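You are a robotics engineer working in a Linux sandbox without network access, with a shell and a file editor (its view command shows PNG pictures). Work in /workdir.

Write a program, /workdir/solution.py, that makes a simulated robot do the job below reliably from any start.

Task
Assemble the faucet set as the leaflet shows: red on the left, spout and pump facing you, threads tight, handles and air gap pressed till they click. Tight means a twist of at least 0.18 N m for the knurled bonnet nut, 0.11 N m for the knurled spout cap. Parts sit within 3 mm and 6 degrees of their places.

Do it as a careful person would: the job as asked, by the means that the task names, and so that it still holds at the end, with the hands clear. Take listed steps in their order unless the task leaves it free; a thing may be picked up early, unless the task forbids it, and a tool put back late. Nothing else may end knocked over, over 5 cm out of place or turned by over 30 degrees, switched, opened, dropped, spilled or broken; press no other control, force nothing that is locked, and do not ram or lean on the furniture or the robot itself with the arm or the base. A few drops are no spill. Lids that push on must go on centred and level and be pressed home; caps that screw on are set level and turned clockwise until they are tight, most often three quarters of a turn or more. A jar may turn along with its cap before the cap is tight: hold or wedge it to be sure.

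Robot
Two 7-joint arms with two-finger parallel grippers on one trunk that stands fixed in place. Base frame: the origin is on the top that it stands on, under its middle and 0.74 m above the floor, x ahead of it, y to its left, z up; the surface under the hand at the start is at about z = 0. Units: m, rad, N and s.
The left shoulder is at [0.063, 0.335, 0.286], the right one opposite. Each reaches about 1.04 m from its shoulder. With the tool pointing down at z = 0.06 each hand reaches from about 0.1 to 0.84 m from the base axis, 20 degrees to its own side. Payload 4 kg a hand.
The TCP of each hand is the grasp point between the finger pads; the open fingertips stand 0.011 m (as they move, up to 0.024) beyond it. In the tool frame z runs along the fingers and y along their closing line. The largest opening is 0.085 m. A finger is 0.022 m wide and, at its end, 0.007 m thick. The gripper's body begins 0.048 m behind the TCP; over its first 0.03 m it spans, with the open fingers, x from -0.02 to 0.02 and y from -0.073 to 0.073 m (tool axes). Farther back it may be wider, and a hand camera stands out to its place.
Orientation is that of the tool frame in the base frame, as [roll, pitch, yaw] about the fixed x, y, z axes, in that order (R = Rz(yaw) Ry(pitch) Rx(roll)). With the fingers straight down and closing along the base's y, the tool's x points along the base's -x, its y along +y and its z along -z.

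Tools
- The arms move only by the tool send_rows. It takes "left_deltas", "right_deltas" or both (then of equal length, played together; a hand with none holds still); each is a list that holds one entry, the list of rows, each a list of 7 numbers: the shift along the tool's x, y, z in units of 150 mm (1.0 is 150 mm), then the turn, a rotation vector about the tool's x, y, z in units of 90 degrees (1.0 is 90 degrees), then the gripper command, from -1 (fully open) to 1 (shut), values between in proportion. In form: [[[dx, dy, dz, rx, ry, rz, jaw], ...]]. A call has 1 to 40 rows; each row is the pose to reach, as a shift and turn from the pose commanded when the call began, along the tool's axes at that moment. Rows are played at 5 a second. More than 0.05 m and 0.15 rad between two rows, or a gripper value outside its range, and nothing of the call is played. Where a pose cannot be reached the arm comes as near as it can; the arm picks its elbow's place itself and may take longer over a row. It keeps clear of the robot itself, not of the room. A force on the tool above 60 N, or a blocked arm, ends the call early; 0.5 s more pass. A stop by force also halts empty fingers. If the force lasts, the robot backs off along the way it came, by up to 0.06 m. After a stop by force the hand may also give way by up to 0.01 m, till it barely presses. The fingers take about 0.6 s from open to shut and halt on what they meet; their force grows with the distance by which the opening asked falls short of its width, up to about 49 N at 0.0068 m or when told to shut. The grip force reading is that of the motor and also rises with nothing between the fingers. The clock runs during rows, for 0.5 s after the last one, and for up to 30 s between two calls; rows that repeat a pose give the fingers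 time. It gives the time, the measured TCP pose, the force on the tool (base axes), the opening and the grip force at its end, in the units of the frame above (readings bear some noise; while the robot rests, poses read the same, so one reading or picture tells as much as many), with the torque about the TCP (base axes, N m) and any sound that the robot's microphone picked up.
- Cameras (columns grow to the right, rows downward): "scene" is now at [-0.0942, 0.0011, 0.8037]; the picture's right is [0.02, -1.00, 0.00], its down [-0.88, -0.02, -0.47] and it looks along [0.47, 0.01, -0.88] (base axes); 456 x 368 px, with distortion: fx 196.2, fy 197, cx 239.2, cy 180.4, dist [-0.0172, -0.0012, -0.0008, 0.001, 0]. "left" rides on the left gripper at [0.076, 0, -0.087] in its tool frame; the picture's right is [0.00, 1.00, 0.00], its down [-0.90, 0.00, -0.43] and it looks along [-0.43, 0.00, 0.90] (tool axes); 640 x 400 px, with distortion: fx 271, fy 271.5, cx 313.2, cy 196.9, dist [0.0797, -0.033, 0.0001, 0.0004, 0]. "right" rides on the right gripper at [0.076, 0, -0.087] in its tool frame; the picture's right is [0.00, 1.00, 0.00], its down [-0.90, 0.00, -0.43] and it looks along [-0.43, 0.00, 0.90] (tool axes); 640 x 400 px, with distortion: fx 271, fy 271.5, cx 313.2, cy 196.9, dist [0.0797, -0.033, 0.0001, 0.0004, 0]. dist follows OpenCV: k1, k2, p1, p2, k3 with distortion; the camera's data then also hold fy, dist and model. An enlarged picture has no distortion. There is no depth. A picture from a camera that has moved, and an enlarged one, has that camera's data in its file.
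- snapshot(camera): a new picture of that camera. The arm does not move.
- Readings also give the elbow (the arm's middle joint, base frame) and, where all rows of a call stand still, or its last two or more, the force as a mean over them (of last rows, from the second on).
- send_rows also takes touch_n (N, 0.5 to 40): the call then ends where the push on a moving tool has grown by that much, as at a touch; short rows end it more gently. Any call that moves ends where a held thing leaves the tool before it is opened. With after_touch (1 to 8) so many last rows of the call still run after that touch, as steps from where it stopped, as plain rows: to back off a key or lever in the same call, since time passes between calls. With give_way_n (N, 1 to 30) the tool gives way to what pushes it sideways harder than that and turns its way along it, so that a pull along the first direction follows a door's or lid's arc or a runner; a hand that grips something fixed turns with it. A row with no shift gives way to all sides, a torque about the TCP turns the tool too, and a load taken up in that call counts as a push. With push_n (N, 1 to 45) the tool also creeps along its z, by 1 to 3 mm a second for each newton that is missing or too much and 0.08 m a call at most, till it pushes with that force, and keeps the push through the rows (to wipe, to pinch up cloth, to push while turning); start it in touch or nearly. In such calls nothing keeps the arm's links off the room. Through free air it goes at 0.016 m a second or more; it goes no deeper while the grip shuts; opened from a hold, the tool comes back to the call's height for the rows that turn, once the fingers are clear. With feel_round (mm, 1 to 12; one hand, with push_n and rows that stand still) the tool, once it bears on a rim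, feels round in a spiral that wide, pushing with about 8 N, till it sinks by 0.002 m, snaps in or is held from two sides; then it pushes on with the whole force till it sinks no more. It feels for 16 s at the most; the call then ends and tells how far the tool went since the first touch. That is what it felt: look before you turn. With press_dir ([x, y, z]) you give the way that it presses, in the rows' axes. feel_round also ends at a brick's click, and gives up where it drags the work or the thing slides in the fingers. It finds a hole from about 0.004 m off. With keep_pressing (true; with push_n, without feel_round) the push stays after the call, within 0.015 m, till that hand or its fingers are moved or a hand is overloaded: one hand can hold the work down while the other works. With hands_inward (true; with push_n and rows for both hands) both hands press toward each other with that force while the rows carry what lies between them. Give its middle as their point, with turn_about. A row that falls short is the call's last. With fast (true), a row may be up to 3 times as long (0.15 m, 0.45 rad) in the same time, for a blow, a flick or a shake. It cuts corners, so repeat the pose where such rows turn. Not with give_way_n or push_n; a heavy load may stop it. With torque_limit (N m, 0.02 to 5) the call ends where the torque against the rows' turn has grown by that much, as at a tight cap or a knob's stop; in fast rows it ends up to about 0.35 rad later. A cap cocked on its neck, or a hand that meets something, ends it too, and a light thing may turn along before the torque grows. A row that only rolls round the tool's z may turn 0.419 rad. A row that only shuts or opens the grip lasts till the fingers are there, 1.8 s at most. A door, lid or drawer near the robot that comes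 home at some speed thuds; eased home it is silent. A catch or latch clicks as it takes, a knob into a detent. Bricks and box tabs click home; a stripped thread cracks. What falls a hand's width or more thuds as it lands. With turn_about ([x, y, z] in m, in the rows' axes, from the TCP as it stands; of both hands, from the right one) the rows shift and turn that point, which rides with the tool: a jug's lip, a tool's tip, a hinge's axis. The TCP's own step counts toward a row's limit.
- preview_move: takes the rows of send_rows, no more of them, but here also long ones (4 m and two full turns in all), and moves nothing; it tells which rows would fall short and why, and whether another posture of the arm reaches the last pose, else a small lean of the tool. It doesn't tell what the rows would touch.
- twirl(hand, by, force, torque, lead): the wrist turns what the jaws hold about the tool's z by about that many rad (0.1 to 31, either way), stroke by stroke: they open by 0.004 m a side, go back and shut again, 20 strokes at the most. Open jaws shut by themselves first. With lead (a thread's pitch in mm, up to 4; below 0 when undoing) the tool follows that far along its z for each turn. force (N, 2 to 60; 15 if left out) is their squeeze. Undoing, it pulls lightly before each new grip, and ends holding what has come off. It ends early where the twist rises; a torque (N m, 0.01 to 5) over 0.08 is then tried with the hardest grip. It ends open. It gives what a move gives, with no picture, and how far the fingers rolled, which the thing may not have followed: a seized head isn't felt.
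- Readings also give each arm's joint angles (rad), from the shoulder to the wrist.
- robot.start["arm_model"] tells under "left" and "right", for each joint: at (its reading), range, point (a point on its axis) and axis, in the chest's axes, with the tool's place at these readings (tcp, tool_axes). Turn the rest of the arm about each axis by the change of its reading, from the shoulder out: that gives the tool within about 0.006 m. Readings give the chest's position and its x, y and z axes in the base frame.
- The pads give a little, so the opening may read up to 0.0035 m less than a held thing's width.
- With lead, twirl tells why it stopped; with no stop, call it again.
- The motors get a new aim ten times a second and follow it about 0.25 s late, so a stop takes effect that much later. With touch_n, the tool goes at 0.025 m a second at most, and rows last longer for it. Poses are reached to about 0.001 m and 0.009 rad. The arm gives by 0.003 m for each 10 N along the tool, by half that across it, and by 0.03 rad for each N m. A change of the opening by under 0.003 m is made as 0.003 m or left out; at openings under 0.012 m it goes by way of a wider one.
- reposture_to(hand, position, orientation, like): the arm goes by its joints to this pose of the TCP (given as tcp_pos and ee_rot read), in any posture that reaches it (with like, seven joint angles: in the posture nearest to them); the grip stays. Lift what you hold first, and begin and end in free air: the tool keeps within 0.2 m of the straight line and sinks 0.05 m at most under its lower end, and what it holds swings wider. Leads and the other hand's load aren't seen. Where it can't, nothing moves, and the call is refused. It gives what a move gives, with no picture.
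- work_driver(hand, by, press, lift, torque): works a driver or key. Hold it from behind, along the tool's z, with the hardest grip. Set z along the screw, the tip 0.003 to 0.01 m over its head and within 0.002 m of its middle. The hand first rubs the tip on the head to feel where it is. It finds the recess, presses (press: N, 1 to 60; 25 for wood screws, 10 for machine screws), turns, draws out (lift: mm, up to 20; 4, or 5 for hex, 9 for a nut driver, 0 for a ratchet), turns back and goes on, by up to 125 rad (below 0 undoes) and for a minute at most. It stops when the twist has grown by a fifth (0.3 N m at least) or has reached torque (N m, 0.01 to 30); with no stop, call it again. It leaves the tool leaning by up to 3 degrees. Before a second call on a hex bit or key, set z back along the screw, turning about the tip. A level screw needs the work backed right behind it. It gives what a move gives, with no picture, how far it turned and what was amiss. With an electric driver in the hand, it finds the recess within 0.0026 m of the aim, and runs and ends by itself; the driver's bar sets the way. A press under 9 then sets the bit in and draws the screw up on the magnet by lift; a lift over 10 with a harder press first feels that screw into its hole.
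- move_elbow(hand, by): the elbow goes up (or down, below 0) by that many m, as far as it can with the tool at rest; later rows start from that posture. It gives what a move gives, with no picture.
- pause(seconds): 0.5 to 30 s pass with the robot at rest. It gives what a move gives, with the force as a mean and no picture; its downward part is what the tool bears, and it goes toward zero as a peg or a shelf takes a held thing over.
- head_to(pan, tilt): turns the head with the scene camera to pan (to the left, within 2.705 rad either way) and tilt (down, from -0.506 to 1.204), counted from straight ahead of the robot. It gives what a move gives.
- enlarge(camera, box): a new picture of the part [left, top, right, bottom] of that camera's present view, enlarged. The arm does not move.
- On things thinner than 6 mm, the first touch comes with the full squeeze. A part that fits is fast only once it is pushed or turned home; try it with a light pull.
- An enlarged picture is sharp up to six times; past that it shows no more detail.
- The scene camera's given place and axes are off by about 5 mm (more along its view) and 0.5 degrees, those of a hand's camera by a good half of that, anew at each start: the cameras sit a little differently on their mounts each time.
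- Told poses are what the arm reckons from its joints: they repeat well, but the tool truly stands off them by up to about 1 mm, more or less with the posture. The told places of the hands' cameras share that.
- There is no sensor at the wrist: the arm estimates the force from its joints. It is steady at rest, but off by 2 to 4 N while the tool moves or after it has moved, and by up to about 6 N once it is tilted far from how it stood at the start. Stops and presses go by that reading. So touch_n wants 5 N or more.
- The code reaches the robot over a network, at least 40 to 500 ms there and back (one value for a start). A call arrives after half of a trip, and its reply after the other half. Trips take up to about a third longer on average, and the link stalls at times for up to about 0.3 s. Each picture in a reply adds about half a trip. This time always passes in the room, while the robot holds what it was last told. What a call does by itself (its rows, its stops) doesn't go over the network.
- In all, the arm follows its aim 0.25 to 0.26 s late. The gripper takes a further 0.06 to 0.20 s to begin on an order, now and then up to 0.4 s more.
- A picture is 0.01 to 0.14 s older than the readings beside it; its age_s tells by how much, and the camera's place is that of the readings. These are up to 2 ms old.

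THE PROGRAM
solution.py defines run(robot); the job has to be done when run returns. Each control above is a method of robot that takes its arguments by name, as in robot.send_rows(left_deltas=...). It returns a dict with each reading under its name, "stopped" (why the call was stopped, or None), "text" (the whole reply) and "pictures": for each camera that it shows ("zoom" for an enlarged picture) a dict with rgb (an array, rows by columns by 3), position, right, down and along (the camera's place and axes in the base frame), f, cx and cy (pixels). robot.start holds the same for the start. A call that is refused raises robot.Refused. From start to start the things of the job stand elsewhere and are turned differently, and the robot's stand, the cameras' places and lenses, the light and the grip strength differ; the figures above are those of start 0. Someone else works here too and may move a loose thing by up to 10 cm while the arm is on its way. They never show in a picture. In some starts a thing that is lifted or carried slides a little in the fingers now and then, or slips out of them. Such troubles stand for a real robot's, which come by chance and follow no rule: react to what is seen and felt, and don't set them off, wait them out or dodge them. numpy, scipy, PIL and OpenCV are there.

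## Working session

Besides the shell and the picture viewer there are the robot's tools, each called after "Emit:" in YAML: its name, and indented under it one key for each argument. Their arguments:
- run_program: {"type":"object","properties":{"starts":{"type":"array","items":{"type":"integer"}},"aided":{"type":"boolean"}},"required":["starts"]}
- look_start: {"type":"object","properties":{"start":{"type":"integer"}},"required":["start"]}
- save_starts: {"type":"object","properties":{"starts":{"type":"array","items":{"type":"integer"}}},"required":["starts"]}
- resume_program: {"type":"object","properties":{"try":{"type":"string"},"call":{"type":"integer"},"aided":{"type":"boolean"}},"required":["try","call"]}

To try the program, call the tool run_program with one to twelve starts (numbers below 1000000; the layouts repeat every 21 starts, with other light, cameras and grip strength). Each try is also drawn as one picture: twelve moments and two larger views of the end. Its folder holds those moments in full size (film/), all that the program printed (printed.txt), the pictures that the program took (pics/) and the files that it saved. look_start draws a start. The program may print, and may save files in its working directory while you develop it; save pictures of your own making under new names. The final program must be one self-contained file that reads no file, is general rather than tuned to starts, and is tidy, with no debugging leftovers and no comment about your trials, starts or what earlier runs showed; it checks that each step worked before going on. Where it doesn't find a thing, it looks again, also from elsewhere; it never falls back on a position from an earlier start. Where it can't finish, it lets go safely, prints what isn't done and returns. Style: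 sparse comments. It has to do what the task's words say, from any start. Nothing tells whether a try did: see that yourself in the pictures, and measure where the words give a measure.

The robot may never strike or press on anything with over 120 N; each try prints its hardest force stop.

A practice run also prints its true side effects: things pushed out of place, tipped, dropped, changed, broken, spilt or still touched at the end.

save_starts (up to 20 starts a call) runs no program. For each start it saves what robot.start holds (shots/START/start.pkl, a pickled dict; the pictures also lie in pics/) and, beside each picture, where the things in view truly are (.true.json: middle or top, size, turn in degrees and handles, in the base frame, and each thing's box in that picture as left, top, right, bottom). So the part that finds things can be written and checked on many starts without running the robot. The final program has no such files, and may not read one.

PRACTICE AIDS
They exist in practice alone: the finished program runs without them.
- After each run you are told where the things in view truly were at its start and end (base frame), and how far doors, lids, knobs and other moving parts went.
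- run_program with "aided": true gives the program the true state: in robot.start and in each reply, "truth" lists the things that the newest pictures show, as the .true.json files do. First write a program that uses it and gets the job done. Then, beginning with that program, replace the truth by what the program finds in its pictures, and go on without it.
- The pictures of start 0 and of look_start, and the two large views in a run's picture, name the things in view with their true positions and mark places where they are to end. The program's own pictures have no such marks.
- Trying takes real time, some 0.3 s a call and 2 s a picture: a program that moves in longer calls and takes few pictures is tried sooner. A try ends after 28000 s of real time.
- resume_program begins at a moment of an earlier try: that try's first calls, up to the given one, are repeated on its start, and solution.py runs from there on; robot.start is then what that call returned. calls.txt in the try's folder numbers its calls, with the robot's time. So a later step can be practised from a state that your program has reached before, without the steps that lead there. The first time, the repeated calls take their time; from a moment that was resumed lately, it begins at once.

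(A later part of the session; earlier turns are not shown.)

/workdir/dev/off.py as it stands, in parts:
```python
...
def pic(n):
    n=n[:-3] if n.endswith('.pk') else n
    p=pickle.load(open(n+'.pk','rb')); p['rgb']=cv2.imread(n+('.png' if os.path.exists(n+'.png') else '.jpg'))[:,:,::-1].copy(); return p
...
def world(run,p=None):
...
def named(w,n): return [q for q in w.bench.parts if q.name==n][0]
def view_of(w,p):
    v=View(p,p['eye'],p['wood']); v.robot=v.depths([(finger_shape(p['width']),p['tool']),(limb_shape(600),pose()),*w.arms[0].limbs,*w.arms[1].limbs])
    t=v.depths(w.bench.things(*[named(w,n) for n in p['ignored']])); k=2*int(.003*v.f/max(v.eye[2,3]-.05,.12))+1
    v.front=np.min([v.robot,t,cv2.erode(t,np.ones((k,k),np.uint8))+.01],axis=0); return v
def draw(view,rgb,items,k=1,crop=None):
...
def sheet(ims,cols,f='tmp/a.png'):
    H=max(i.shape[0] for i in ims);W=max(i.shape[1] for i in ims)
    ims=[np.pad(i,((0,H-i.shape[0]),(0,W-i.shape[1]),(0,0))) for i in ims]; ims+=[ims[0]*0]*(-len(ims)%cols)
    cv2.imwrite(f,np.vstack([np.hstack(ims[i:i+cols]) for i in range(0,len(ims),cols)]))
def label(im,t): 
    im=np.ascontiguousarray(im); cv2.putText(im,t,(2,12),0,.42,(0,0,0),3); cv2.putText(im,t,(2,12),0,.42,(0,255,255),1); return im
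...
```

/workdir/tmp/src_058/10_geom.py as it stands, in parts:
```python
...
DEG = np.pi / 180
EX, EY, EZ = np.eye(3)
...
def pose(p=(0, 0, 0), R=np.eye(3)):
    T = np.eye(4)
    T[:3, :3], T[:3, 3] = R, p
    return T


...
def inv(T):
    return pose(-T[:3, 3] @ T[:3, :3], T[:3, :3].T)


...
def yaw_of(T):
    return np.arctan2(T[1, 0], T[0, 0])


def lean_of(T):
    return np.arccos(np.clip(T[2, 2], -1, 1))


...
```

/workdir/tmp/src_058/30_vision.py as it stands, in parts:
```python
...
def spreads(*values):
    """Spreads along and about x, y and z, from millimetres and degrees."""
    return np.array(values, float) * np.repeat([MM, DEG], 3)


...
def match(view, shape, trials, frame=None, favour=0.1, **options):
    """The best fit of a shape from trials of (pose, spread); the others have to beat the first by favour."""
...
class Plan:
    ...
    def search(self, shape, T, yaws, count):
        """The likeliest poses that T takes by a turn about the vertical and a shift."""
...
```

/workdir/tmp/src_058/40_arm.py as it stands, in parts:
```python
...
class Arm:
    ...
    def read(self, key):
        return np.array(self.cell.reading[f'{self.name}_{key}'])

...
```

View /workdir/runs/058_start239/film.png

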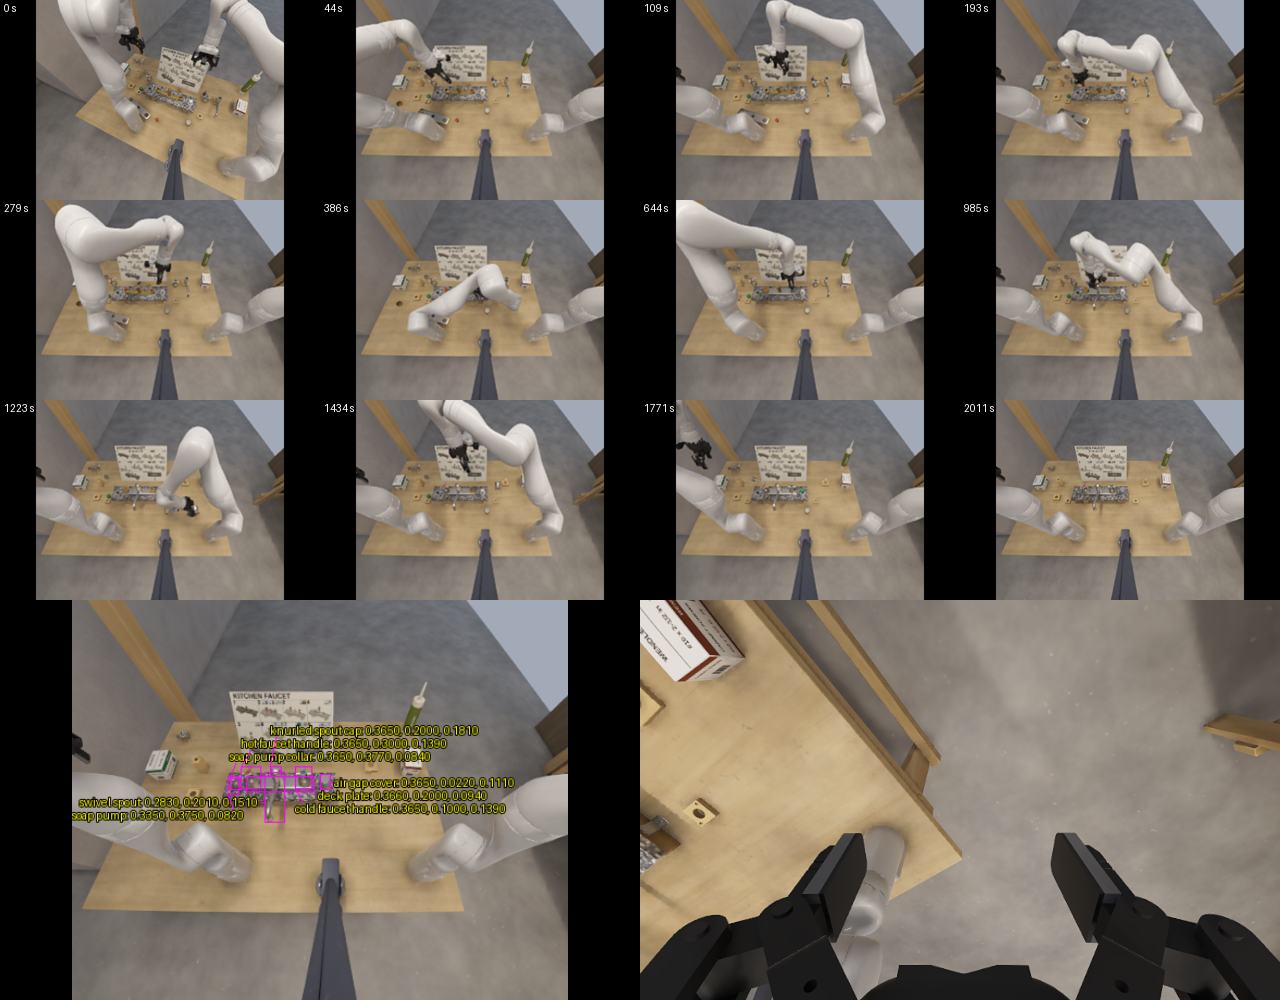

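```bash
cd /workdir && cat > tmp/y1.py <<'EOF'
import re, glob, numpy as np
rows={'pump':[], 'spout':[]}
for f in sorted(glob.glob('runs/04[56]_start*/log.txt')+glob.glob('runs/050_start*/log.txt')+glob.glob('runs/037_start*/log.txt')):
    L=open(f).read().split('\n')
    for i,l in enumerate(L):
        m=re.search(r'inspect True.* yaw (-?[\d.]+) TRUE \[\s*(-?[\d.]+)\s+(-?[\d.]+)\s+(-?[\d.]+)\] yaw (-?[\d.]+) tilt \d+ z \[([\d.]+), ([\d.]+)\]',l)
        if not m: continue
        est,x,y,z,yaw,z0,z1=map(float,m.groups())
        kind='pump' if abs(z1-0.136)<0.003 and z0<0.04 else 'spout' if abs(z1-0.201)<0.004 else None
        if kind:
            rows[kind].append((est, yaw+90, x,y, ' guide ' in L[i+1], f))
for k,r in rows.items():
    a=np.array([x[:5] for x in r],float)
    near=np.abs(a[:,1])<20
    e=(a[:,0]-a[:,1])[near]
    print(k,len(a),'est-true mean %.2f sd %.2f max %.1f'%(e.mean(),e.std(),np.abs(e).max()))
    g=a[:,4]>0
    print('  after guide n',g.sum(),'est',np.round(np.percentile(np.abs(a[g,0]),[50,90,100]),1) if g.any() else '', 'true',np.percentile(np.abs(a[g,1]),[50,90,100]) if g.any() else '')
    ok=np.abs(a[:,0])<3
    print('  accepted n',ok.sum(),'share with |est|>1.5: %.2f'%np.mean(np.abs(a[ok,0])>1.5))
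    last={}
    for x in r: last[x[5]]=x
    c=(-31,178) if k=='pump' else (-83,0)
    d=sorted((round(float(np.hypot(x[2]-c[0],x[3]-c[1])),1), x[0], x[1], x[5][5:17]) for x in last.values())
    print('  last offsets', d[-8:], len(d))
EOF
python3 tmp/y1.py
```

```text
pump 112 est-true mean -1.34 sd 0.67 max 2.0
  after guide n 20 est [  1.2   5.7 139.7] true [  1.    4.5 221. ]
  accepted n 92 share with |est|>1.5: 0.36
  last offsets [(2.0, 0.3, 2.0, '050_start209'), (2.0, 0.9, 2.0, '046_start188'), (2.0, 2.4, 4.0, '050_start204'), (2.2, -1.8, -1.0, '037_start144'), (2.2, -1.8, 0.0, '037_start150'), (2.2, -1.6, 0.0, '046_start180'), (2.2, -0.0, 1.0, '046_start186'), (2.2, 1.5, 3.0, '037_start149')] 46
spout 140 est-true mean 1.74 sd 28.60 max 174.1
  after guide n 1 est [0.2 0.2 0.2] true [0. 0. 0.]
  accepted n 100 share with |est|>1.5: 0.02
  last offsets [(1.4, -0.4, 0.0, '045_start178'), (1.4, -0.4, 0.0, '046_start185'), (1.4, -0.2, 0.0, '045_start174'), (1.4, -0.2, 0.0, '046_start183'), (1.4, 0.2, 0.0, '045_start169'), (1.4, 0.3, 1.0, '045_start173'), (1.4, 0.4, 1.0, '046_start182'), (83.0, -164.9, 185.0, '046_start184')] 47
```

```bash
cd /workdir && cat src/25_parts.py | sed -n 95,180p; grep -n "def swivel" -A22 src/*.py
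```

```text
        up = T[:3, :3] @ max(ups, key=lambda up: up @ T[2, :3])
        tip = turn(unit(np.cross(up, EZ)), np.arccos(min(up[2], 1)))
        return self.shape.standing(about(apply(T, self.shape.hull().mean(0)), tip) @ T, height)

    def yaws(self, T):
        """The turns about the vertical that make the part at T look different."""
        level = abs(T[2, 2]) > 0.98
        if level and not self.order:
            return [0.0]
        span = 2 * np.pi / (self.order if level else 1)
        radius = np.linalg.norm(apply(T, self.shape.hull())[:, :2].std(0))
        return np.linspace(0, span, int(span * radius / 0.003) + 1, endpoint=False)

    def grips(self):
        found = [grip for hold in self.holds for grip in hold.grips()]
        return [grip for grip in found if (self.order or grip.tool[1, 1] < 0.5) and self.clears(grip)]

    def clears(self, grip):
        """Whether the hand touches the part with its pads alone."""
        x, y, z = apply(inv(grip.tool), self.shape.hull(0.0015)).T / MM
        out = np.abs(y) - grip.width / 2 / MM
        fingers = [(np.abs(x) < half + 1) & (out > 1) & (out < thick + 5) & (z > low) & (z < high + 1.5)
                   for half, thick, low, high in finger_blocks(grip.width)]
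        return not np.any(fingers) and z[np.abs(x) < 26].min() > -42 and z.min() > -70


def hold(z, width, height, x=0.0, yaw=0.0, **options):
    return Hold(shift(x * MM, 0, z * MM) @ turn(EZ, yaw * DEG), width, height, **options)


def sideways(frame, width):
    """Holds on a tube along the frame's x, for a part that lies on its side."""
    return [Hold(frame @ turn(EX, a) @ shift(z=-0.004), width, 8, 30, 1, False) for a in (np.pi / 2, -np.pi / 2)]


def endwise(length):
    """A hold on both ends of a part that lies on its side."""
    return Hold(shift(z=length / 2 * MM) @ turn(EX, np.pi / 2) @ shift(z=-0.004), length, 0, 0, 2, False)


def catalogue():
    """The parts in the leaflet's order."""
    tumbles = [(0, 0), (180, 0), (90, 0)]
    sides = [('hot', RED, 100), ('cold', BLUE, -100)]
    nut = nut_shape()
    parts = [Part(f'{name} cartridge', cartridge_shape(colour), (y, 93.7), 25.3,
                  [hold(31.5, 14, 10, most_tilt=30), hold(45, 9, 19, most_tilt=90, cost=0.5),
                   hold(0, 20, 22, most_tilt=135, seats=False), endwise(63.6)],
                  [(0, 0), (82, 0), (105, 0)]) for name, colour, y in sides]
    parts.append(Part('deck plate', plate_shape(), (0, 84), 95,
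                      [hold(3, 56, 17, x, most_tilt=30, cost=c) for x, c in ((42, 0), (62, 0.6))]
                      + [hold(3, 56, 14, x, cost=c, seats=False) for x, c in ((0, 0), (50, 0.5), (100, 2))],
                      [(0, 0)], order=2, facing=np.pi / 2, sinks=12, hooks=[(-0.1, 0, 0), (0.1, 0, 0)]))
    parts += [Part(f'{name} bonnet nut', nut, (y, 111), 46.3, [hold(3, 40.5, 12), endwise(18)], tumbles,
                   torque=0.27, stands_off=4.5) for name, _, y in sides]
    parts.append(Part('spout', spout_shape(), (0, 104), 75,
                      [hold(49, 38, 22, yaw=90, most_tilt=60), hold(29, 18, 20, 55, most_tilt=30, cost=5),
                       *sideways(shift(0.055, 0, 0.0424) @ turn(EY, -0.33), 18)],
                      [(90, -3), (-90, 3), (-16, 90)], usual=0, order=1, facing=np.pi,
                      holder=shift(0.155, -0.385, 0.012) @ turn(EY, 3 * DEG)))
    parts.append(Part('spout cap', spout_cap_shape(), (0, 169), 10, [hold(2, 36.5, 14), endwise(24)], tumbles,
                      torque=0.18, stands_off=5))
    parts += [Part(f'{name} handle', handle_shape(colour), (y, 105), 52.3,
                   [hold(8, 49, 18, yaw=45), hold(49, 58, 18, most_tilt=45, cost=1.5), endwise(67.6),
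                    *[hold(2, 49, 24, yaw=yaw, cost=2, seats=False) for yaw in (0, 22, 45, 68)],
                    *[Hold(pointing((17, 0, 58.5), EX) @ turn(EZ, yaw * DEG), 10.5, 12, 60, 4, False)
                      for yaw in (0, 45, 90, 135)]],
                   [(0, 0), (180, 0), (90, 45), (86, 0)], order=4, clicks=True, stands_off=3) for name, colour, y in sides]
    parts.append(Part('air gap cap', gap_cap_shape(), (-178, 106), 13, [hold(3, 35, 12), endwise(17.8)], tumbles,
                      clicks=True, stands_off=3))
    collar = Part('pump collar', collar_shape(), (178, 66), 18,
                  [hold(21, 40, 12), hold(2, 25, 12, cost=1, seats=False), endwise(36)], tumbles + [(69, 0)], sinks=6)
    parts.append(collar)
    parts.append(Part('air gap cover', cover_shape(), (-178, 88), 36, [hold(20, 43, 23), endwise(46)], tumbles,
                      clicks=True, stands_off=3))
    # Only the highest of these holds sets the pump down without a drop.
    crosswise = [hold(z, width, 22, yaw=90 + spin, most_tilt=tilt, cost=cost, seats=not cost, depth=5 * (not cost))
                 for z, width, tilt, cost in ((73, 26, 90, 0), (68, 26, 90, 0.3), (50, 14, 150, 1)) for spin in (-7.5, 7.5)]
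    parts.append(Part('soap pump', pump_shape(), (178, 27), 75,
                      [*[hold(84, 26, 24, yaw=yaw, most_tilt=30, cost=abs(yaw) / 100) for yaw in (0, 30, -30)],
                       hold(95, 8, 9, 38, most_tilt=30, cost=5), *crosswise, *sideways(shift(0.032, 0, 0.101), 8)],
                      [(90, -7.5), (-90, 7.5), (180, 0)], usual=2, order=1, facing=np.pi, sinks=7, nestle=2.5,
                      holder=shift(0.135, 0.385, 0.003), socket=collar))
    return parts

src/60_worker.py:3:def swivel(view, part, frame):
src/60_worker.py-4-    """By how much the part is turned about its own axis from where it is thought to be."""
src/60_worker.py-5-    trials = [(part.pose @ turn(EZ, yaw * DEG), spreads(2, 2, 1.5, 0.7, 0.7, 7)) for yaw in (0, 18, -18, 38, -38)]
src/60_worker.py-6-    seen = match(view, part.shape, trials, frame)
src/60_worker.py-7-    if part.order == 1 and seen.merit < 0.88:
src/60_worker.py-8-        # The deck's speckle can pass for a thin nozzle.
src/60_worker.py-9-        others = [match(view, part.shape, [(seen.pose @ turn(EZ, yaw * DEG), spreads(0.7, 0.7, 0.7, 0.3, 0.3, 4))], frame)
src/60_worker.py-10-                  for yaw in range(-176, 180, 8)]
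src/60_worker.py-11-        seen = max(others, key=lambda other: other.weight)
src/60_worker.py-12-    return yaw_of(inv(part.pose) @ seen.pose)
src/60_worker.py-13-
src/60_worker.py-14-
src/60_worker.py-15-class Worker:
src/60_worker.py-16-    """Moves the hands over the bench and keeps its picture of the bench up to date."""
src/60_worker.py-17-
src/60_worker.py-18-    def __init__(self, robot):
src/60_worker.py-19-        self.cell = Cell(robot)
src/60_worker.py-20-        self.arms = self.cell.arms
src/60_worker.py-21-        self.bench = Bench(self.arms)
src/60_worker.py-22-        self.active = None
src/60_worker.py-23-        self.posts = []     # the survey's stations: arm, tool pose, posture, and views with the points that they show
src/60_worker.py-24-
src/60_worker.py-25-    def lifted(self, arm, arcs):
```

```bash
cd /workdir && grep -n "def pump_shape" -A16 src/20_shapes.py; grep -n "def overlook" -A26 src/60_worker.py; grep -n "def look(" -A22 src/60_worker.py; cat dev/off.py; cat tmp/s5.py; tail -22 runs/058_start239/calls.txt | cut -c1-160
```

```text
178:def pump_shape():
179-    shape = Shape().lathe(GREY, [(0, 0), (3, 0), (3, 45), (5, 45), (7.1, 47), (7.1, 75)])
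180-    shape.lathe(CHROME, [(7.1, 75), (13, 75), (13, 107), (11.3, 109), (0, 109)])
181-    return shape.tube(CHROME, [(13, 100.5), (49, 101.2), (57, 100.5), (63, 97.5), (67.5, 93.3)], 4.1)
182-
183-
184-def nut_shape():
185-    return Shape().lathe(BRASS, [(16.8, 0), (20.25, 0), (20.25, 17.3), (19.8, 18), (7.5, 18), (7.5, 14), (8.5, 13),
186-                                 (15.8, 13), (15.8, 1), (16.8, 0)]).seam(20.25, 13.5)
187-
188-
189-def plate_shape():
190-    return Shape(1.2).block(CHROME, (0, 0), (130, 28), 0, 20, 12, 1, [(-100, 0, 17), (0, 0, 13.5), (100, 0, 17)])
191-
192-
193-def spout_cap_shape():
194-    shape = Shape().lathe(CHROME, [(0, 10), (5, 10), (5, 1.3), (6.3, 0), (18.3, 0), (18.3, 10.7), (17.3, 16), (16.7, 17),
105:    def overlook(self, point, height, arms=None, yaws=range(-180, 180, 30), slants=()):
106-        """Brings a camera to a new place over the point, or onto one of some priced lines of sight; gives its arm."""
107-        relief, least, best = self.bench.relief(), np.inf, None
108-        for arm in arms or self.arms:
109-            inward, other = unit((arm.links.shoulder - point) * [1, 1, 0]), arm.links.shoulder[:2] * [1, -1]
110-            leans = slants or [(lean / 10, turn(np.cross(EZ, inward), lean * DEG)) for lean in (0, 10, 20, 30)]
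111-            for (price, lean), yaw, more in itertools.product(leans, yaws, (0, 0.08)):
112-                T = pose(point) @ lean @ shift(z=height + more) @ downward(yaw * DEG, -13 * DEG) @ pose(-arm.camera[:3, 3])
113-                q, strain = arm.links.inverse(T, arm.joints) if price < least else (None, 0)
114-                if q is None:
115-                    continue
116-                cost = price + strain + 60 * more + 0.1 * np.abs(q - arm.joints).sum() + (arm is not self.active)
117-                cost += 9 * (near(T, arm.pose, 0.06, 1.0) + self.bench.missed(arm, T))
118-                hand = apply(T, hand_points(OPEN))
119-                if (cost < least and relief.sunk(hand, 0.024) < -0.02 and not relief.meets_forearm(arm, q)
120-                        and np.linalg.norm(hand[:, :2] - other, axis=1).min() > 0.09):
121-                    least, best = cost, (arm, T, q)
122-        if best is None:
123-            raise Trouble('no camera gets there')
124-        self.travel(*best)
125-        return best[0]
126-
127-    def peer(self, points, without=None):
128-        """Brings a camera to a new place from which the points are in plain sight; gives its arm."""
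129-        relief, middle, far, slants = self.bench.relief(without), points.mean(0), 0.28, []
130-        cameras = np.array([apply(arm.pose, arm.camera[:3, 3]) for arm in self.arms])
131-        for slant in [pose()] + [turn(axis, angle * DEG) for angle in (15, 30, 45, 58) for axis in circle(1, 0.52)]:
93:    def look(self, arm, points, *ignored):
94-        """A view of the points, knowing what hides them: the robot, its load and other things."""
95-        picture = self.cell.photograph(arm.name, arm.pose @ arm.camera, points)
96-        view = View(picture, arm.pose @ arm.camera, self.cell.wood[arm.name])
97-        if arm.load:
98-            arm.load.pose = arm.pose @ arm.held
99-        view.robot = view.depths([(finger_shape(arm.width), arm.pose), (limb_shape(600), pose()),
100-                                  *self.arms[0].limbs, *self.arms[1].limbs])
101-        things, k = view.depths(self.bench.things(*ignored)), 2 * int(0.003 * view.f / view.project(points)[1].mean()) + 1
102-        view.front = np.min([view.robot, things, cv2.erode(things, np.ones((k, k), np.uint8)) + 0.01], axis=0)
103-        return view
104-
105-    def overlook(self, point, height, arms=None, yaws=range(-180, 180, 30), slants=()):
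106-        """Brings a camera to a new place over the point, or onto one of some priced lines of sight; gives its arm."""
107-        relief, least, best = self.bench.relief(), np.inf, None
108-        for arm in arms or self.arms:
109-            inward, other = unit((arm.links.shoulder - point) * [1, 1, 0]), arm.links.shoulder[:2] * [1, -1]
110-            leans = slants or [(lean / 10, turn(np.cross(EZ, inward), lean * DEG)) for lean in (0, 10, 20, 30)]
111-            for (price, lean), yaw, more in itertools.product(leans, yaws, (0, 0.08)):
112-                T = pose(point) @ lean @ shift(z=height + more) @ downward(yaw * DEG, -13 * DEG) @ pose(-arm.camera[:3, 3])
113-                q, strain = arm.links.inverse(T, arm.joints) if price < least else (None, 0)
114-                if q is None:
115-                    continue
--
387:        def look(T):
388-            points = apply(inv(tool) @ T, part.shape.hull(0.008))
389-            return self.look(arm, apply(tool, box_around(points[np.abs(points[:, 0]) < 0.08], 0.008)), part)
390-
391-        def fills_grip(T):
392-            x, y, z = apply(inv(tool) @ T, part.shape.hull(0.0015)).T
393-            gripped = y[(np.abs(x) < 0.011) & (z < tip_reach(arm.width) - 0.002)]
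394-            return len(gripped) and abs(np.ptp(gripped) - arm.width) < 0.004
395-
396-        part, tool, fresh = arm.load, arm.pose, arm.shown is None
397-        frame, spread = tool @ shift(z=0.008), spreads(1.5, 0.5, 2, 0.5, 3, 0.5)
398-        before = arm.held if fresh else arm.shown
399-        start = tool @ before
400-        trials = [(start, spreads(1.5, 0.7, 1.5, 0.4, 1, 0.7) if fresh else spread / 30), (start, spread)]
401-        trials += [(frame @ turn(EY, tilt * DEG) @ inv(frame) @ start, 2.5 * spread) for tilt in (0, 15, -15, 35, -35)]
402-        slid = [shift(z=-down * MM) @ start for down in (10, 18, 26)]
403-        slid += [tool @ shift(way * far * MM) @ before for far in range(14, 100, 14) for way in (1, -1)]
404-        trials += [(T, 2.5 * spread) for T in slid if fills_grip(T)]
405-        seen = match(look(tool @ arm.held), part.shape, trials, frame, 0.08)
406-        if seen.share < 0.15:
407-            return
408-        changed = fresh or seen.trial > 0
409-        if seen.trial > 1:
"""offline helpers"""
import glob,pickle,time,sys,os,json
for _f in sorted(glob.glob('/workdir/src/*.py')): exec(compile(open(_f).read(),_f,'exec'))
exec(open('/workdir/dev/truth.py').read())
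np.set_printoptions(precision=2,suppress=True,linewidth=200)
def pic(n):
    n=n[:-3] if n.endswith('.pk') else n
    p=pickle.load(open(n+'.pk','rb')); p['rgb']=cv2.imread(n+('.png' if os.path.exists(n+'.png') else '.jpg'))[:,:,::-1].copy(); return p
def vpic(run,n): return pic(glob.glob('/workdir/runs/%s/v%04d_*.pk'%(run,n))[0])
class Rb: Refused=KeyError
_W={}
def world(run,p=None):
    k=int(run.split('start')[1])%21
    if 'cat' not in _W:
        _W['cat']=catalogue(); import copy
        globals()['catalogue']=lambda: [copy.copy(q) for q in _W['cat']]
        for n in ('valve_shape','deck_shape','jig_shape'): globals()[n]=functools.cache(globals()[n])
    if _W.get('k')!=k: _W['k']=k; _W['s']=pickle.load(open('/workdir/shots/%d/start.pkl'%k,'rb'))
    r=Rb(); r.start=_W['s']; w=Fitter(r)
    for q in w.bench.parts: q.refuted=[]
    if p is not None: restore(w,p)
    return w
def restore(w,p):
    w.bench.pose=p['deck']
    for q in w.bench.parts: q.pose,q.fitted=p['parts'][q.name]
    if p.get('clutter') is not None: w.bench.bare,w.bench.cluttered=np.unpackbits(p['clutter']).reshape(2,*CELLS)>0
    for a,j in zip(w.arms,p['joints']): w.cell.reading[a.name+'_joint angles']=j
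def named(w,n): return [q for q in w.bench.parts if q.name==n][0]
def view_of(w,p):
    v=View(p,p['eye'],p['wood']); v.robot=v.depths([(finger_shape(p['width']),p['tool']),(limb_shape(600),pose()),*w.arms[0].limbs,*w.arms[1].limbs])
    t=v.depths(w.bench.things(*[named(w,n) for n in p['ignored']])); k=2*int(.003*v.f/max(v.eye[2,3]-.05,.12))+1
    v.front=np.min([v.robot,t,cv2.erode(t,np.ones((k,k),np.uint8))+.01],axis=0); return v
def draw(view,rgb,items,k=1,crop=None):
    im=cv2.resize(rgb[:,:,::-1],None,fx=k,fy=k,interpolation=cv2.INTER_CUBIC) if k!=1 else rgb[:,:,::-1].copy()
    allp=[]
    for it in items:
        sh,T=it[:2]; col=it[2] if len(it)>2 else (255,0,255)
        P,N=view.edges(sh,T,view.depths([(sh,T)]))
        uv=(view.project(P)[0]+.5)*k; allp.append(uv)
        for u,v in uv.astype(int): cv2.circle(im,(u,v),0 if k<2 else 1,col,-1)
    if crop and len(np.vstack(allp)):
        uv=np.vstack(allp); c=(uv.min(0)+uv.max(0))/2; h=max(uv.max(0)-uv.min(0))*.6+4
        im=cv2.resize(cv2.getRectSubPix(im,(int(2*h),int(2*h)),tuple(map(float,c))),(crop,crop),interpolation=cv2.INTER_AREA)
    return im
def sheet(ims,cols,f='tmp/a.png'):
    H=max(i.shape[0] for i in ims);W=max(i.shape[1] for i in ims)
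    ims=[np.pad(i,((0,H-i.shape[0]),(0,W-i.shape[1]),(0,0))) for i in ims]; ims+=[ims[0]*0]*(-len(ims)%cols)
    cv2.imwrite(f,np.vstack([np.hstack(ims[i:i+cols]) for i in range(0,len(ims),cols)]))
def label(im,t): 
    im=np.ascontiguousarray(im); cv2.putText(im,t,(2,12),0,.42,(0,0,0),3); cv2.putText(im,t,(2,12),0,.42,(0,255,255),1); return im
@functools.cache
def rigid(run,cam):
    """calibrated camera in the tool frame, for runs made with the told camera places"""
    m=None
    for f in sorted(glob.glob('/workdir/runs/%s/v*.pk'%run)):
        q=pickle.load(open(f,'rb'))
        if q['cam']!=cam: continue
        if 'find_mount' in f: m=q
        elif m is not None: return inv(q['tool'])@q['eye'] if int(run[:3])>24 else inv(m['tool'])@eye_of(m)@inv(eye_of(q))@q['eye']
import sys, cv2, numpy as np, glob, os
exec(open('dev/off.py').read())
ims=[]
for a in sys.argv[2:]:
    if '_start' in a: run=a; continue
    f='runs/%s/pics/%03d_zoom.png'%(run,int(a))
    ims.append(label(cv2.resize(cv2.imread(f),(480,300),interpolation=cv2.INTER_AREA),run[4:]+' '+a))
sheet(ims,int(sys.argv[1]))
799 1968.8 s send_rows
800 1970.0 s send_rows
801 1972.3 s send_rows
802 1977.7 s send_rows
803 1979.1 s send_rows
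804 1979.7 s preview_move
805 1987.6 s send_rows
806 1987.9 s enlarge
807 1989.5 s send_rows
808 1990.0 s preview_move
809 1993.5 s send_rows
810 1993.8 s enlarge
811 1995.7 s send_rows
812 1996.2 s preview_move
813 1998.6 s send_rows
814 1998.9 s enlarge
815 2000.5 s send_rows
816 2001.0 s preview_move
817 2006.4 s send_rows
818 2007.6 s send_rows
819 2008.1 s preview_move
820 2011.2 s send_rows
```

```bash
cd /workdir && cat dev/trace.py | head -90; sed -n 120,235p src/30_vision.py
```

```text
import time, pickle, sys, traceback
np.set_printoptions(precision=1, suppress=True, linewidth=200)
LOG = open('log.txt', 'w'); T0 = time.time()
def say(*a): print(*a, file=LOG, flush=True)
def extra(d):
    return ' | '.join(l[:170] for l in d['text'].split('\n') if not l.startswith(('time_s', 'left_', 'right_', 'chest', 'head pan', 'left joints', 'right joints', 'stops so far')))
_call = Cell.call
def call(s, name, **kw):
    s.n = getattr(s, 'n', 0) + 1
    d = _call(s, name, **kw); e = extra(d)
    e = e.replace('the force on the tool changed by as much as was asked', 'touch').replace("; the commanded pose now lies on the row's line, as far along as the tool got", '')
    if name == 'enlarge': s.last = d['pictures']['zoom']
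    elif e and e != 'every row is in reach' and name not in ('snapshot', 'head_to') or name == 'reposture_to': say('    >', s.n, name, *[f.name for f in traceback.extract_stack()[-5:-7:-1]], e[:330])
    return d
Cell.call = call
def truth_of(w, part, T=None, th=None):
    T = part.pose if T is None else T
    l = [t for t in th or w.cell.reading.get('truth') or [] if t['name'] == TN.get(part.name, part.name)]
    if not l or T is None: return None, ''
    c = apply(T, true_mid(part))
    t = min(l, key=lambda t: np.linalg.norm(c - t['centre']))
    return t, 'err%s lean %.0f/%s' % ((c - t['centre']) / MM, lean_of(T) / DEG, t['tilt'])
_look = Worker.look
def look(w, arm, points, *ignored):
    v = _look(w, arm, points, *ignored); c = w.cell
    why = sys._getframe(1 + (sys._getframe(1).f_code.co_name == '<listcomp>')).f_code.co_name
    n = 'v%04d_%s' % (c.n, why); p = dict(c.last)
    cv2.imwrite(n + '.jpg', p.pop('rgb')[:, :, ::-1], [cv2.IMWRITE_JPEG_QUALITY, 97, cv2.IMWRITE_JPEG_SAMPLING_FACTOR, cv2.IMWRITE_JPEG_SAMPLING_FACTOR_444])
    p.update(cam=arm.name, tool=arm.pose, width=arm.width, truth=c.reading.get('truth'), deck=w.bench.pose, eye=v.eye, wood=c.wood[arm.name], joints=[a.joints for a in w.arms],
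             parts={q.name: (q.pose, q.fitted) for q in w.bench.parts}, job=getattr(w, 'job', None), load=arm.load and arm.load.name, held=arm.held, shown=arm.shown, clutter=np.packbits([w.bench.bare, w.bench.cluttered]) if why in ('spot', 'scans', 'confirm') else None, ignored=[q.name for q in ignored])
    pickle.dump(p, open(n + '.pk', 'wb'))
    return v
Worker.look = look
def traced(cls, name, after=None):
    f = getattr(cls, name)
    def g(w, *a, **k):
        M.clear(); r = f(w, *a, **k); say(w.cell.n, 't%.0f' % w.cell.reading['time_s'], name, after(w, r, *a) if after else ''); return r
    setattr(cls, name, g)
def tilt(T): return np.arccos(-T[2, 2]) / DEG
_match = match; M = []; _agree = agreement; A = [0]
def match(*a, **k): M.append(_match(*a, **k)); return M[-1]
def agreement(*a): A[0] = _agree(*a); return A[0]
def lk(): return 'like ' + ' / '.join('%.2f %.2f %.2f w%.1f #%d' % (m.edge, m.colour, m.share, m.weight, m.trial) for m in M[:1] + M[1:][-2:])
def true_at(w, part):
    t = truth_of(w, part, w.bench.place(part))[0]
    return t and 'TRUE %s yaw %s tilt %s z %s' % ((np.array(t['centre']) - w.F) / MM, t['yaw'], t['tilt'], t['foot_top_z'])
traced(Worker, 'find_deck', lambda w, r: ((w.bench.pose[:3, 3] - w.F) / MM, round(yaw_of(w.bench.pose) / DEG, 2), round(A[0], 2)))
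traced(Worker, 'find_mount', lambda w, r, a: '%s %s %s %.2f' % (a.name, a.camera[:3, 3] / MM, rotvec(a.camera) / DEG, A[0]))
_sd = Worker.sight_deck
def sight_deck(w, a):
    for d in _sd(w, a): say('deck', a.name, (np.array(d[:2]) - w.F[:2]) / MM, '%.2f %.2f' % (d[2] / DEG, A[0])); yield d
Worker.sight_deck = sight_deck
traced(Worker, 'survey', lambda w, r: ' | '.join('%s %s' % (p.name, truth_of(w, p, None, w.cell.robot.start.get('truth'))[1][3:] if p.pose is not None else 'MISSING') for p in w.bench.parts))
traced(Worker, 'peer', lambda w, a, P, *x: '%s slant %.0f at %s' % (a.name, np.arccos(unit(apply(a.pose, a.camera[:3, 3]) - P.mean(0))[2]) / DEG, (P.mean(0) - w.F) / MM))
traced(Worker, 'confirm', lambda w, r, a, p, *x: '%s %s %s' % (r, lk(), truth_of(w, p)[1]))
traced(Worker, 'seek', lambda w, r, p, *a: '%s %s %s' % (p.name, p.pose[:3, 3] / MM, truth_of(w, p)[1]))
traced(Worker, 'sight_place', lambda w, r, a, p, *x: 'shift %s %.2f' % (((r @ w.bench.place(p))[:3, 3] - w.bench.place(p)[:3, 3] + (w.bench.pose[:3, 3] - w.F) * w.F.any()) / MM, A[0]))
traced(Fitter, 'approach', lambda w, m, p, seat: ('' if seat else 'ASIDE ' + p.name) + '%s w%.0f open %.0f tilt %.0f cost %.1f %.1f seats %s at %s slide %s' % (m.arm.name, m.width / MM, m.take.opening / MM, tilt(m.take.tool), m.cost, m.take.cost, m.seats, m.take.tool[:3, 3] / MM, m.slide / MM))
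traced(Fitter, 'lay_down')
traced(Fitter, 'duck', lambda w, r, a, p: 'tilt %.0f tcp z %.0f' % (tilt(a.pose), a.pose[2, 3] / MM))
traced(Fitter, 'peck', lambda w, r, a: r)
traced(Fitter, 'screw', lambda w, r, *a: r)
traced(Fitter, 'review')
traced(Fitter, 'reach_in', lambda w, r, a, T: 'miss %s' % ((a.pose - T)[:3, 3] / MM))
traced(Fitter, 'sink', lambda w, r, a, p, g: '%s tilt %.0f off %s F %s %s' % (r, tilt(a.pose), (p.pose - g)[:3, 3] / MM, a.read('wrist_force'), true_at(w, p)))
_insp = Fitter.inspect
def inspect(w, p, *x):
    M.clear(); r = None
    try: r = _insp(w, p, *x); return r
    finally:
        if M: off = inv(w.bench.place(p)) @ M[-1].pose; say(w.cell.n, 'inspect', r, lk(), 'off', off[:3, 3] / MM, 'lean %.1f yaw %.1f' % (lean_of(off) / DEG, yaw_of(off) / DEG), true_at(w, p))
Fitter.inspect = inspect
_sl = Worker.sight_load
def sight_load(w, a):
    h = a.held; M.clear()
    try: _sl(w, a)
    finally:
        D = a.held @ inv(h); c = apply(h, a.load.shape.hull().mean(0))
        say(w.cell.n, 'load w%.1f moved %s %s ' % (a.width / MM, (apply(D, c) - c) / MM, rotvec(D) / DEG), lk(), truth_of(w, a.load)[1])
Worker.sight_load = sight_load
_acall = Arm.call
def acall(a, name, aim=None, **k):
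    before = a.pose
    try: return _acall(a, name, aim, **k)
    finally:
        if name == 'twirl' or 'push_n' in k or ('touch_n' in k and sys._getframe(4).f_code.co_name in ('sink', 'press')):
            say('   ', 'twirl' if name == 'twirl' else 'push' if 'push_n' in k else 'feel', 'went', (a.pose - before)[:3, 3] / MM, 'tip %.1f' % ((a.pose[2, 3] - tip_reach(max(a.width, 0))) / MM),
                'foot %.1f' % ((a.pose @ a.held)[2, 3] / MM) if a.load else '', 'F', a.read('wrist_force'), a.read('wrist_torque') * 100)
Arm.call = acall
_inst = Fitter.install
        return points[keep], normals[keep]

    def profiles(self, points, normals, half):
        """How much of an edge there is along each normal, every half pixel."""
        line = self.project(points)[0][:, None] + np.arange(-half - 2, half + 2.1, 0.5)[:, None] * normals[:, None]
        side = normals[:, None, ::-1] * [1, -1]
        tone = sum(sample(self.tones, line + k * side) for k in (-1.5, 0, 1.5)) / 3
        slope = np.linalg.norm((tone[:, 2:] - tone[:, :-2]) * [1, 1, 2], axis=2)[:, 3:-3]
        return slope / (slope + 0.02 + np.median(slope, axis=1, keepdims=True))

    def pulls(self, points, normals):
        """How a shift of each point moves it along its normal, in pixels for a metre."""
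        uv, z = self.project(points)
        local = np.column_stack([normals, -(normals * (uv - self.centre)).sum(1) / self.f])
        return (local * self.f / z[:, None]) @ self.eye[:3, :3].T


def levers(points, pulls, frame):
    return np.hstack([pulls @ frame[:3, :3], np.cross(points - frame[:3, 3], pulls) @ frame[:3, :3]])


def twist(values):
    return pose(values[:3]) @ turn(values[3:6])


def consensus(profiles, slopes, mean):
    """The step, in units of its spread, that puts the most points on edges."""
    rng, middle = np.random.default_rng(0), profiles.shape[1] // 2
    rows, step, spread = np.arange(len(profiles)), np.zeros_like(mean), np.eye(len(mean))
    for _ in range(6):
        tries = rng.multivariate_normal(step, spread, 500)
        moves = 2 * tries @ slopes.T
        soft = ndimage.maximum_filter1d(profiles ** 2, 2 * int(0.25 * np.median(moves.std(0))) + 1, axis=1)
        at = np.clip(np.round(moves).astype(int) + middle, 0, 2 * middle)
        merit = soft[rows, at].mean(1) - 0.002 * ((tries - mean) ** 2).sum(1)
        best = tries[np.argsort(-merit)[:30]]
        step, spread = best.mean(0), np.cov(best.T) + 0.1 * spread
    return step


def nearest_edges(profiles, expected):
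    """The offset and strength of the edge nearest to each expected offset, in pixels."""
    left, mid, right = profiles[:, :-2], profiles[:, 1:-1], profiles[:, 2:]
    offsets = (np.arange(mid.shape[1]) - mid.shape[1] // 2 + (right - left) / (4 * mid - 2 * left - 2 * right + 1e-6)) / 2
    peak = (mid >= left) & (mid > right) & (mid > 0.25)
    best = np.argmin(np.where(peak, np.abs(offsets - expected[:, None]) / (mid + 0.01), np.inf), axis=1)
    rows = np.arange(len(best))
    return np.where(peak, offsets, 99)[rows, best], mid[rows, best]


def polish(profiles, slopes, mean, slack):
    step = np.zeros_like(mean)
    for factor in (3, 2.5, 2, 2, 1.5, 1.5, 1, 1, 1, 1):
        expected = slopes @ step
        offsets, strength = nearest_edges(profiles, expected)
        weights = 0.3 * (strength / slack / (1 + ((offsets - expected) / (factor * slack)) ** 2)) ** 2
        step = np.linalg.solve(slopes.T @ (slopes * weights[:, None]) + np.eye(len(step)),
                               slopes.T @ (weights * offsets) + mean)
    return step


def align(view, observe, spread, rounds=(1, 0.4, 0, 0)):
    """Finds the values for which the edges that observe(values) gives lie on the picture's edges."""
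    values = np.zeros(len(spread))
    for share in rounds:
        points, normals, slopes = observe(values)
        if len(points) < 10:
            break
        slopes = slopes * spread * (share or 1)
        if share:
            half = int(np.clip(2.5 * np.median(np.linalg.norm(slopes, axis=1)), 6, 60))
            values += consensus(view.profiles(points, normals, half), slopes, -values / spread / share) * spread * share
        else:
            slack = 0.6 + 0.08 * MM * view.f / view.project(points)[1]
            values += polish(view.profiles(points, normals, 8), slopes, -values / spread, slack) * spread
        values = np.clip(values, -3 * spread, 3 * spread)
    return values


def spreads(*values):
    """Spreads along and about x, y and z, from millimetres and degrees."""
    return np.array(values, float) * np.repeat([MM, DEG], 3)


def fit(view, things, spread, frame, **options):
    """The small motion that makes the things fit the picture; its spread is in the frame's axes."""
    def motion(values):
        return frame @ twist(values) @ inv(frame)

    def observe(values):
        moved = [(shape, motion(values) @ T) for shape, T in things]
        front = view.depths(moved)
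        points, normals = map(np.vstack, zip(*[view.edges(shape, T, front) for shape, T in moved]))
        return points, normals, levers(points, view.pulls(points, normals), frame @ pose(values[:3]))

    return motion(align(view, observe, spread, **options))


def evidence(view, things, play=0.3):
    """Which of the things' edge points the picture shows, give or take so many mm, and how strongly."""
    front = view.depths(things)
    points, normals = map(np.vstack, zip(*[view.edges(shape, T, front) for shape, T in things]))
    if len(points) < 10:
        return np.zeros((2, 1))
    offsets, strength = nearest_edges(view.profiles(points, normals, 8), np.zeros(len(points)))
    slack = 0.8 + play * MM * view.f / view.project(points)[1]
    return ramp(strength, 0.2, 0.45) * ramp(np.abs(offsets), 1.6 * slack, 0.8 * slack), strength


def agreement(view, things, play=0.3):
    return evidence(view, things, play)[0].mean()


def colouring(view, shape, T):
    """How well the colours bear the shape out at T, and how much of it is in sight."""
    skin = shape.skin[::len(shape.skin) // 2500 + 1]
```

```bash
cd /workdir && cat > tmp/y2.py <<'EOF'
exec(open('dev/off.py').read())
import re
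ims=[]
for run in ['050_start204','050_start209','046_start188','046_start180','046_start186','045_start170']:
    fs=sorted(glob.glob('runs/%s/v*_inspect.pk'%run))
    p=pic(fs[-1]); w=world(run,p); part=named(w,'soap pump'); v=view_of(w,p)
    place=w.bench.place(part); frame=pose(place[:3,3]+EZ*(part.middle-place[:3,3]))
    seen=match(v,part.shape,[(part.pose,spreads(1.5,1.5,1.5,.7,.7,3))],frame,.12)
    t=[t for t in p['truth'] if t['name']=='soap pump'][0]
    print(run,p['cam'],'eye',p['eye'][:3,3]-place[:3,3],'est',round(yaw_of(inv(place)@seen.pose)/DEG,1),'true',t['yaw']+90,'lean',round(lean_of(seen.pose)/DEG,1),t['tilt'],'size',t.get('size'))
    ims.append(label(draw(v,p['rgb'],[(part.shape,seen.pose)],2,520),run))
sheet(ims,3)
EOF
python3 tmp/y2.py; sed -n 1,60p src/20_shapes.py | grep -n "def tube" ; grep -n "def tube" -A22 src/20_shapes.py; grep -n "def edges" -A20 src/30_vision.py
```

```text
050_start204 left eye [-0.01 -0.    0.32] est 3.8 true 4.0 lean 0.2 0 size [0.026, 0.087, 0.109]
050_start209 left eye [-0.01  0.    0.32] est 1.7 true 2.0 lean 0.2 0 size [0.026, 0.087, 0.109]
046_start188 left eye [-0.01 -0.    0.32] est 2.3 true 2.0 lean 0.1 0 size [0.026, 0.087, 0.109]
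046_start180 left eye [-0.01  0.    0.31] est 0.1 true 0.0 lean 0.2 0 size [0.026, 0.087, 0.109]
046_start186 left eye [-0.01 -0.    0.32] est 1.4 true 1.0 lean 0.2 0 size [0.026, 0.087, 0.109]
045_start170 left eye [-0.01  0.    0.32] est 2.0 true 2.0 lean 0.2 0 size [0.026, 0.087, 0.109]
56:    def tube(self, finish, path, radius):
56:    def tube(self, finish, path, radius):
57-        path = np.array([(x, 0, z) for x, z in path], float)
58-        for a, b in zip(path, path[1:]):
59-            self.lathe(finish, [(radius, 0), (radius, np.linalg.norm(b - a))], pointing(a, b - a))
60-        return self
61-
62-    def block(self, finish, middle, half, low, high, corner=0.0, bevel=0.1, holes=()):
63-        """An upright block with rounded corners, a bevelled top and holes of (x, y, radius)."""
64-        T, inner = shift(middle[0] * MM, middle[1] * MM), np.array(half) - corner
65-        grid = np.stack(np.meshgrid(*[np.linspace(-h, h, int(2 * h / self.step) + 2) for h in half], 0), -1)
66-        grid = grid.reshape(-1, 3)
67-        keep = np.linalg.norm(np.maximum(np.abs(grid[:, :2]) - inner, 0), axis=1) <= max(corner - bevel, 0) + 1e-6
68-        for x, y, r in holes:
69-            keep &= np.hypot(grid[:, 0] - x, grid[:, 1] - y) > r
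70-            self.lathe(finish, [(r + 0.1, high), (r, high), (r, high - 3)], T @ shift(x * MM, y * MM))
71-        self.add(T, grid[keep] + EZ * high, EZ, 0, finish=finish)
72-        ends = np.array([(1, 1, 0), (-1, 1, 0), (-1, -1, 0), (1, -1, 0)]) * [*inner, 0]
73-        points, out = [], []
74-        for i in range(4):
75-            count = int(np.linalg.norm(ends[i] - ends[i - 1]) / self.step) + 2
76-            bend = np.linspace(0, 1, int(1.6 * corner / self.step))
77-            points += [*np.linspace(ends[i - 1], ends[i], count), *[ends[i]] * len(bend)]
78-            out += [(np.cos(a), np.sin(a), 0) for a in np.pi / 2 * (i + np.r_[np.zeros(count), bend])]
102:    def edges(self, shape, T, front):
103-        """The shape's visible edge points, with their normals in the picture."""
104-        eye = apply(inv(T), self.eye[:3, 3])
105-        skin, fold = shape.skin, shape.creases
106-        ray = skin[:, :3] - eye
107-        rim = np.abs((skin[:, 3:6] * ray).sum(1)) < np.abs((skin[:, 6:9] * ray).sum(1))
108-        fold = fold[np.minimum(*[(fold[:, i:i + 3] * (fold[:, :3] - eye)).sum(1) for i in (3, 6)]) < 0]
109-        points = apply(T, np.vstack([skin[rim, :3], fold[:, :3]]))
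110-        out = unit(np.vstack([skin[rim, 3:6], fold[:, 3:6] + fold[:, 6:9]])) @ T[:3, :3].T
111-        along = unit(np.vstack([np.cross(skin[rim, 3:6], skin[rim, 6:9]), np.cross(fold[:, 3:6], fold[:, 6:9])]))
112-        lift = shape.step * MM + 1.5 * np.linalg.norm(eye) / self.f
113-        seen = self.sees(points + out * lift, front) & self.sees(points, self.front)
114-        points, along = points[seen], along[seen] @ T[:3, :3].T
115-        uv = self.project(points)[0]
116-        normals = unit(self.project(points + along * 1e-4)[0] - uv)[:, ::-1] * [1, -1]
117-        cell = max(2.0, 1.2 * MM * self.f / np.linalg.norm(eye))
118-        keep = np.unique(np.round(uv / cell) @ [1, 4096], return_index=True)[1]
119-        keep = keep[::len(keep) // 600 + 1]
120-        return points[keep], normals[keep]
121-
122-    def profiles(self, points, normals, half):
```

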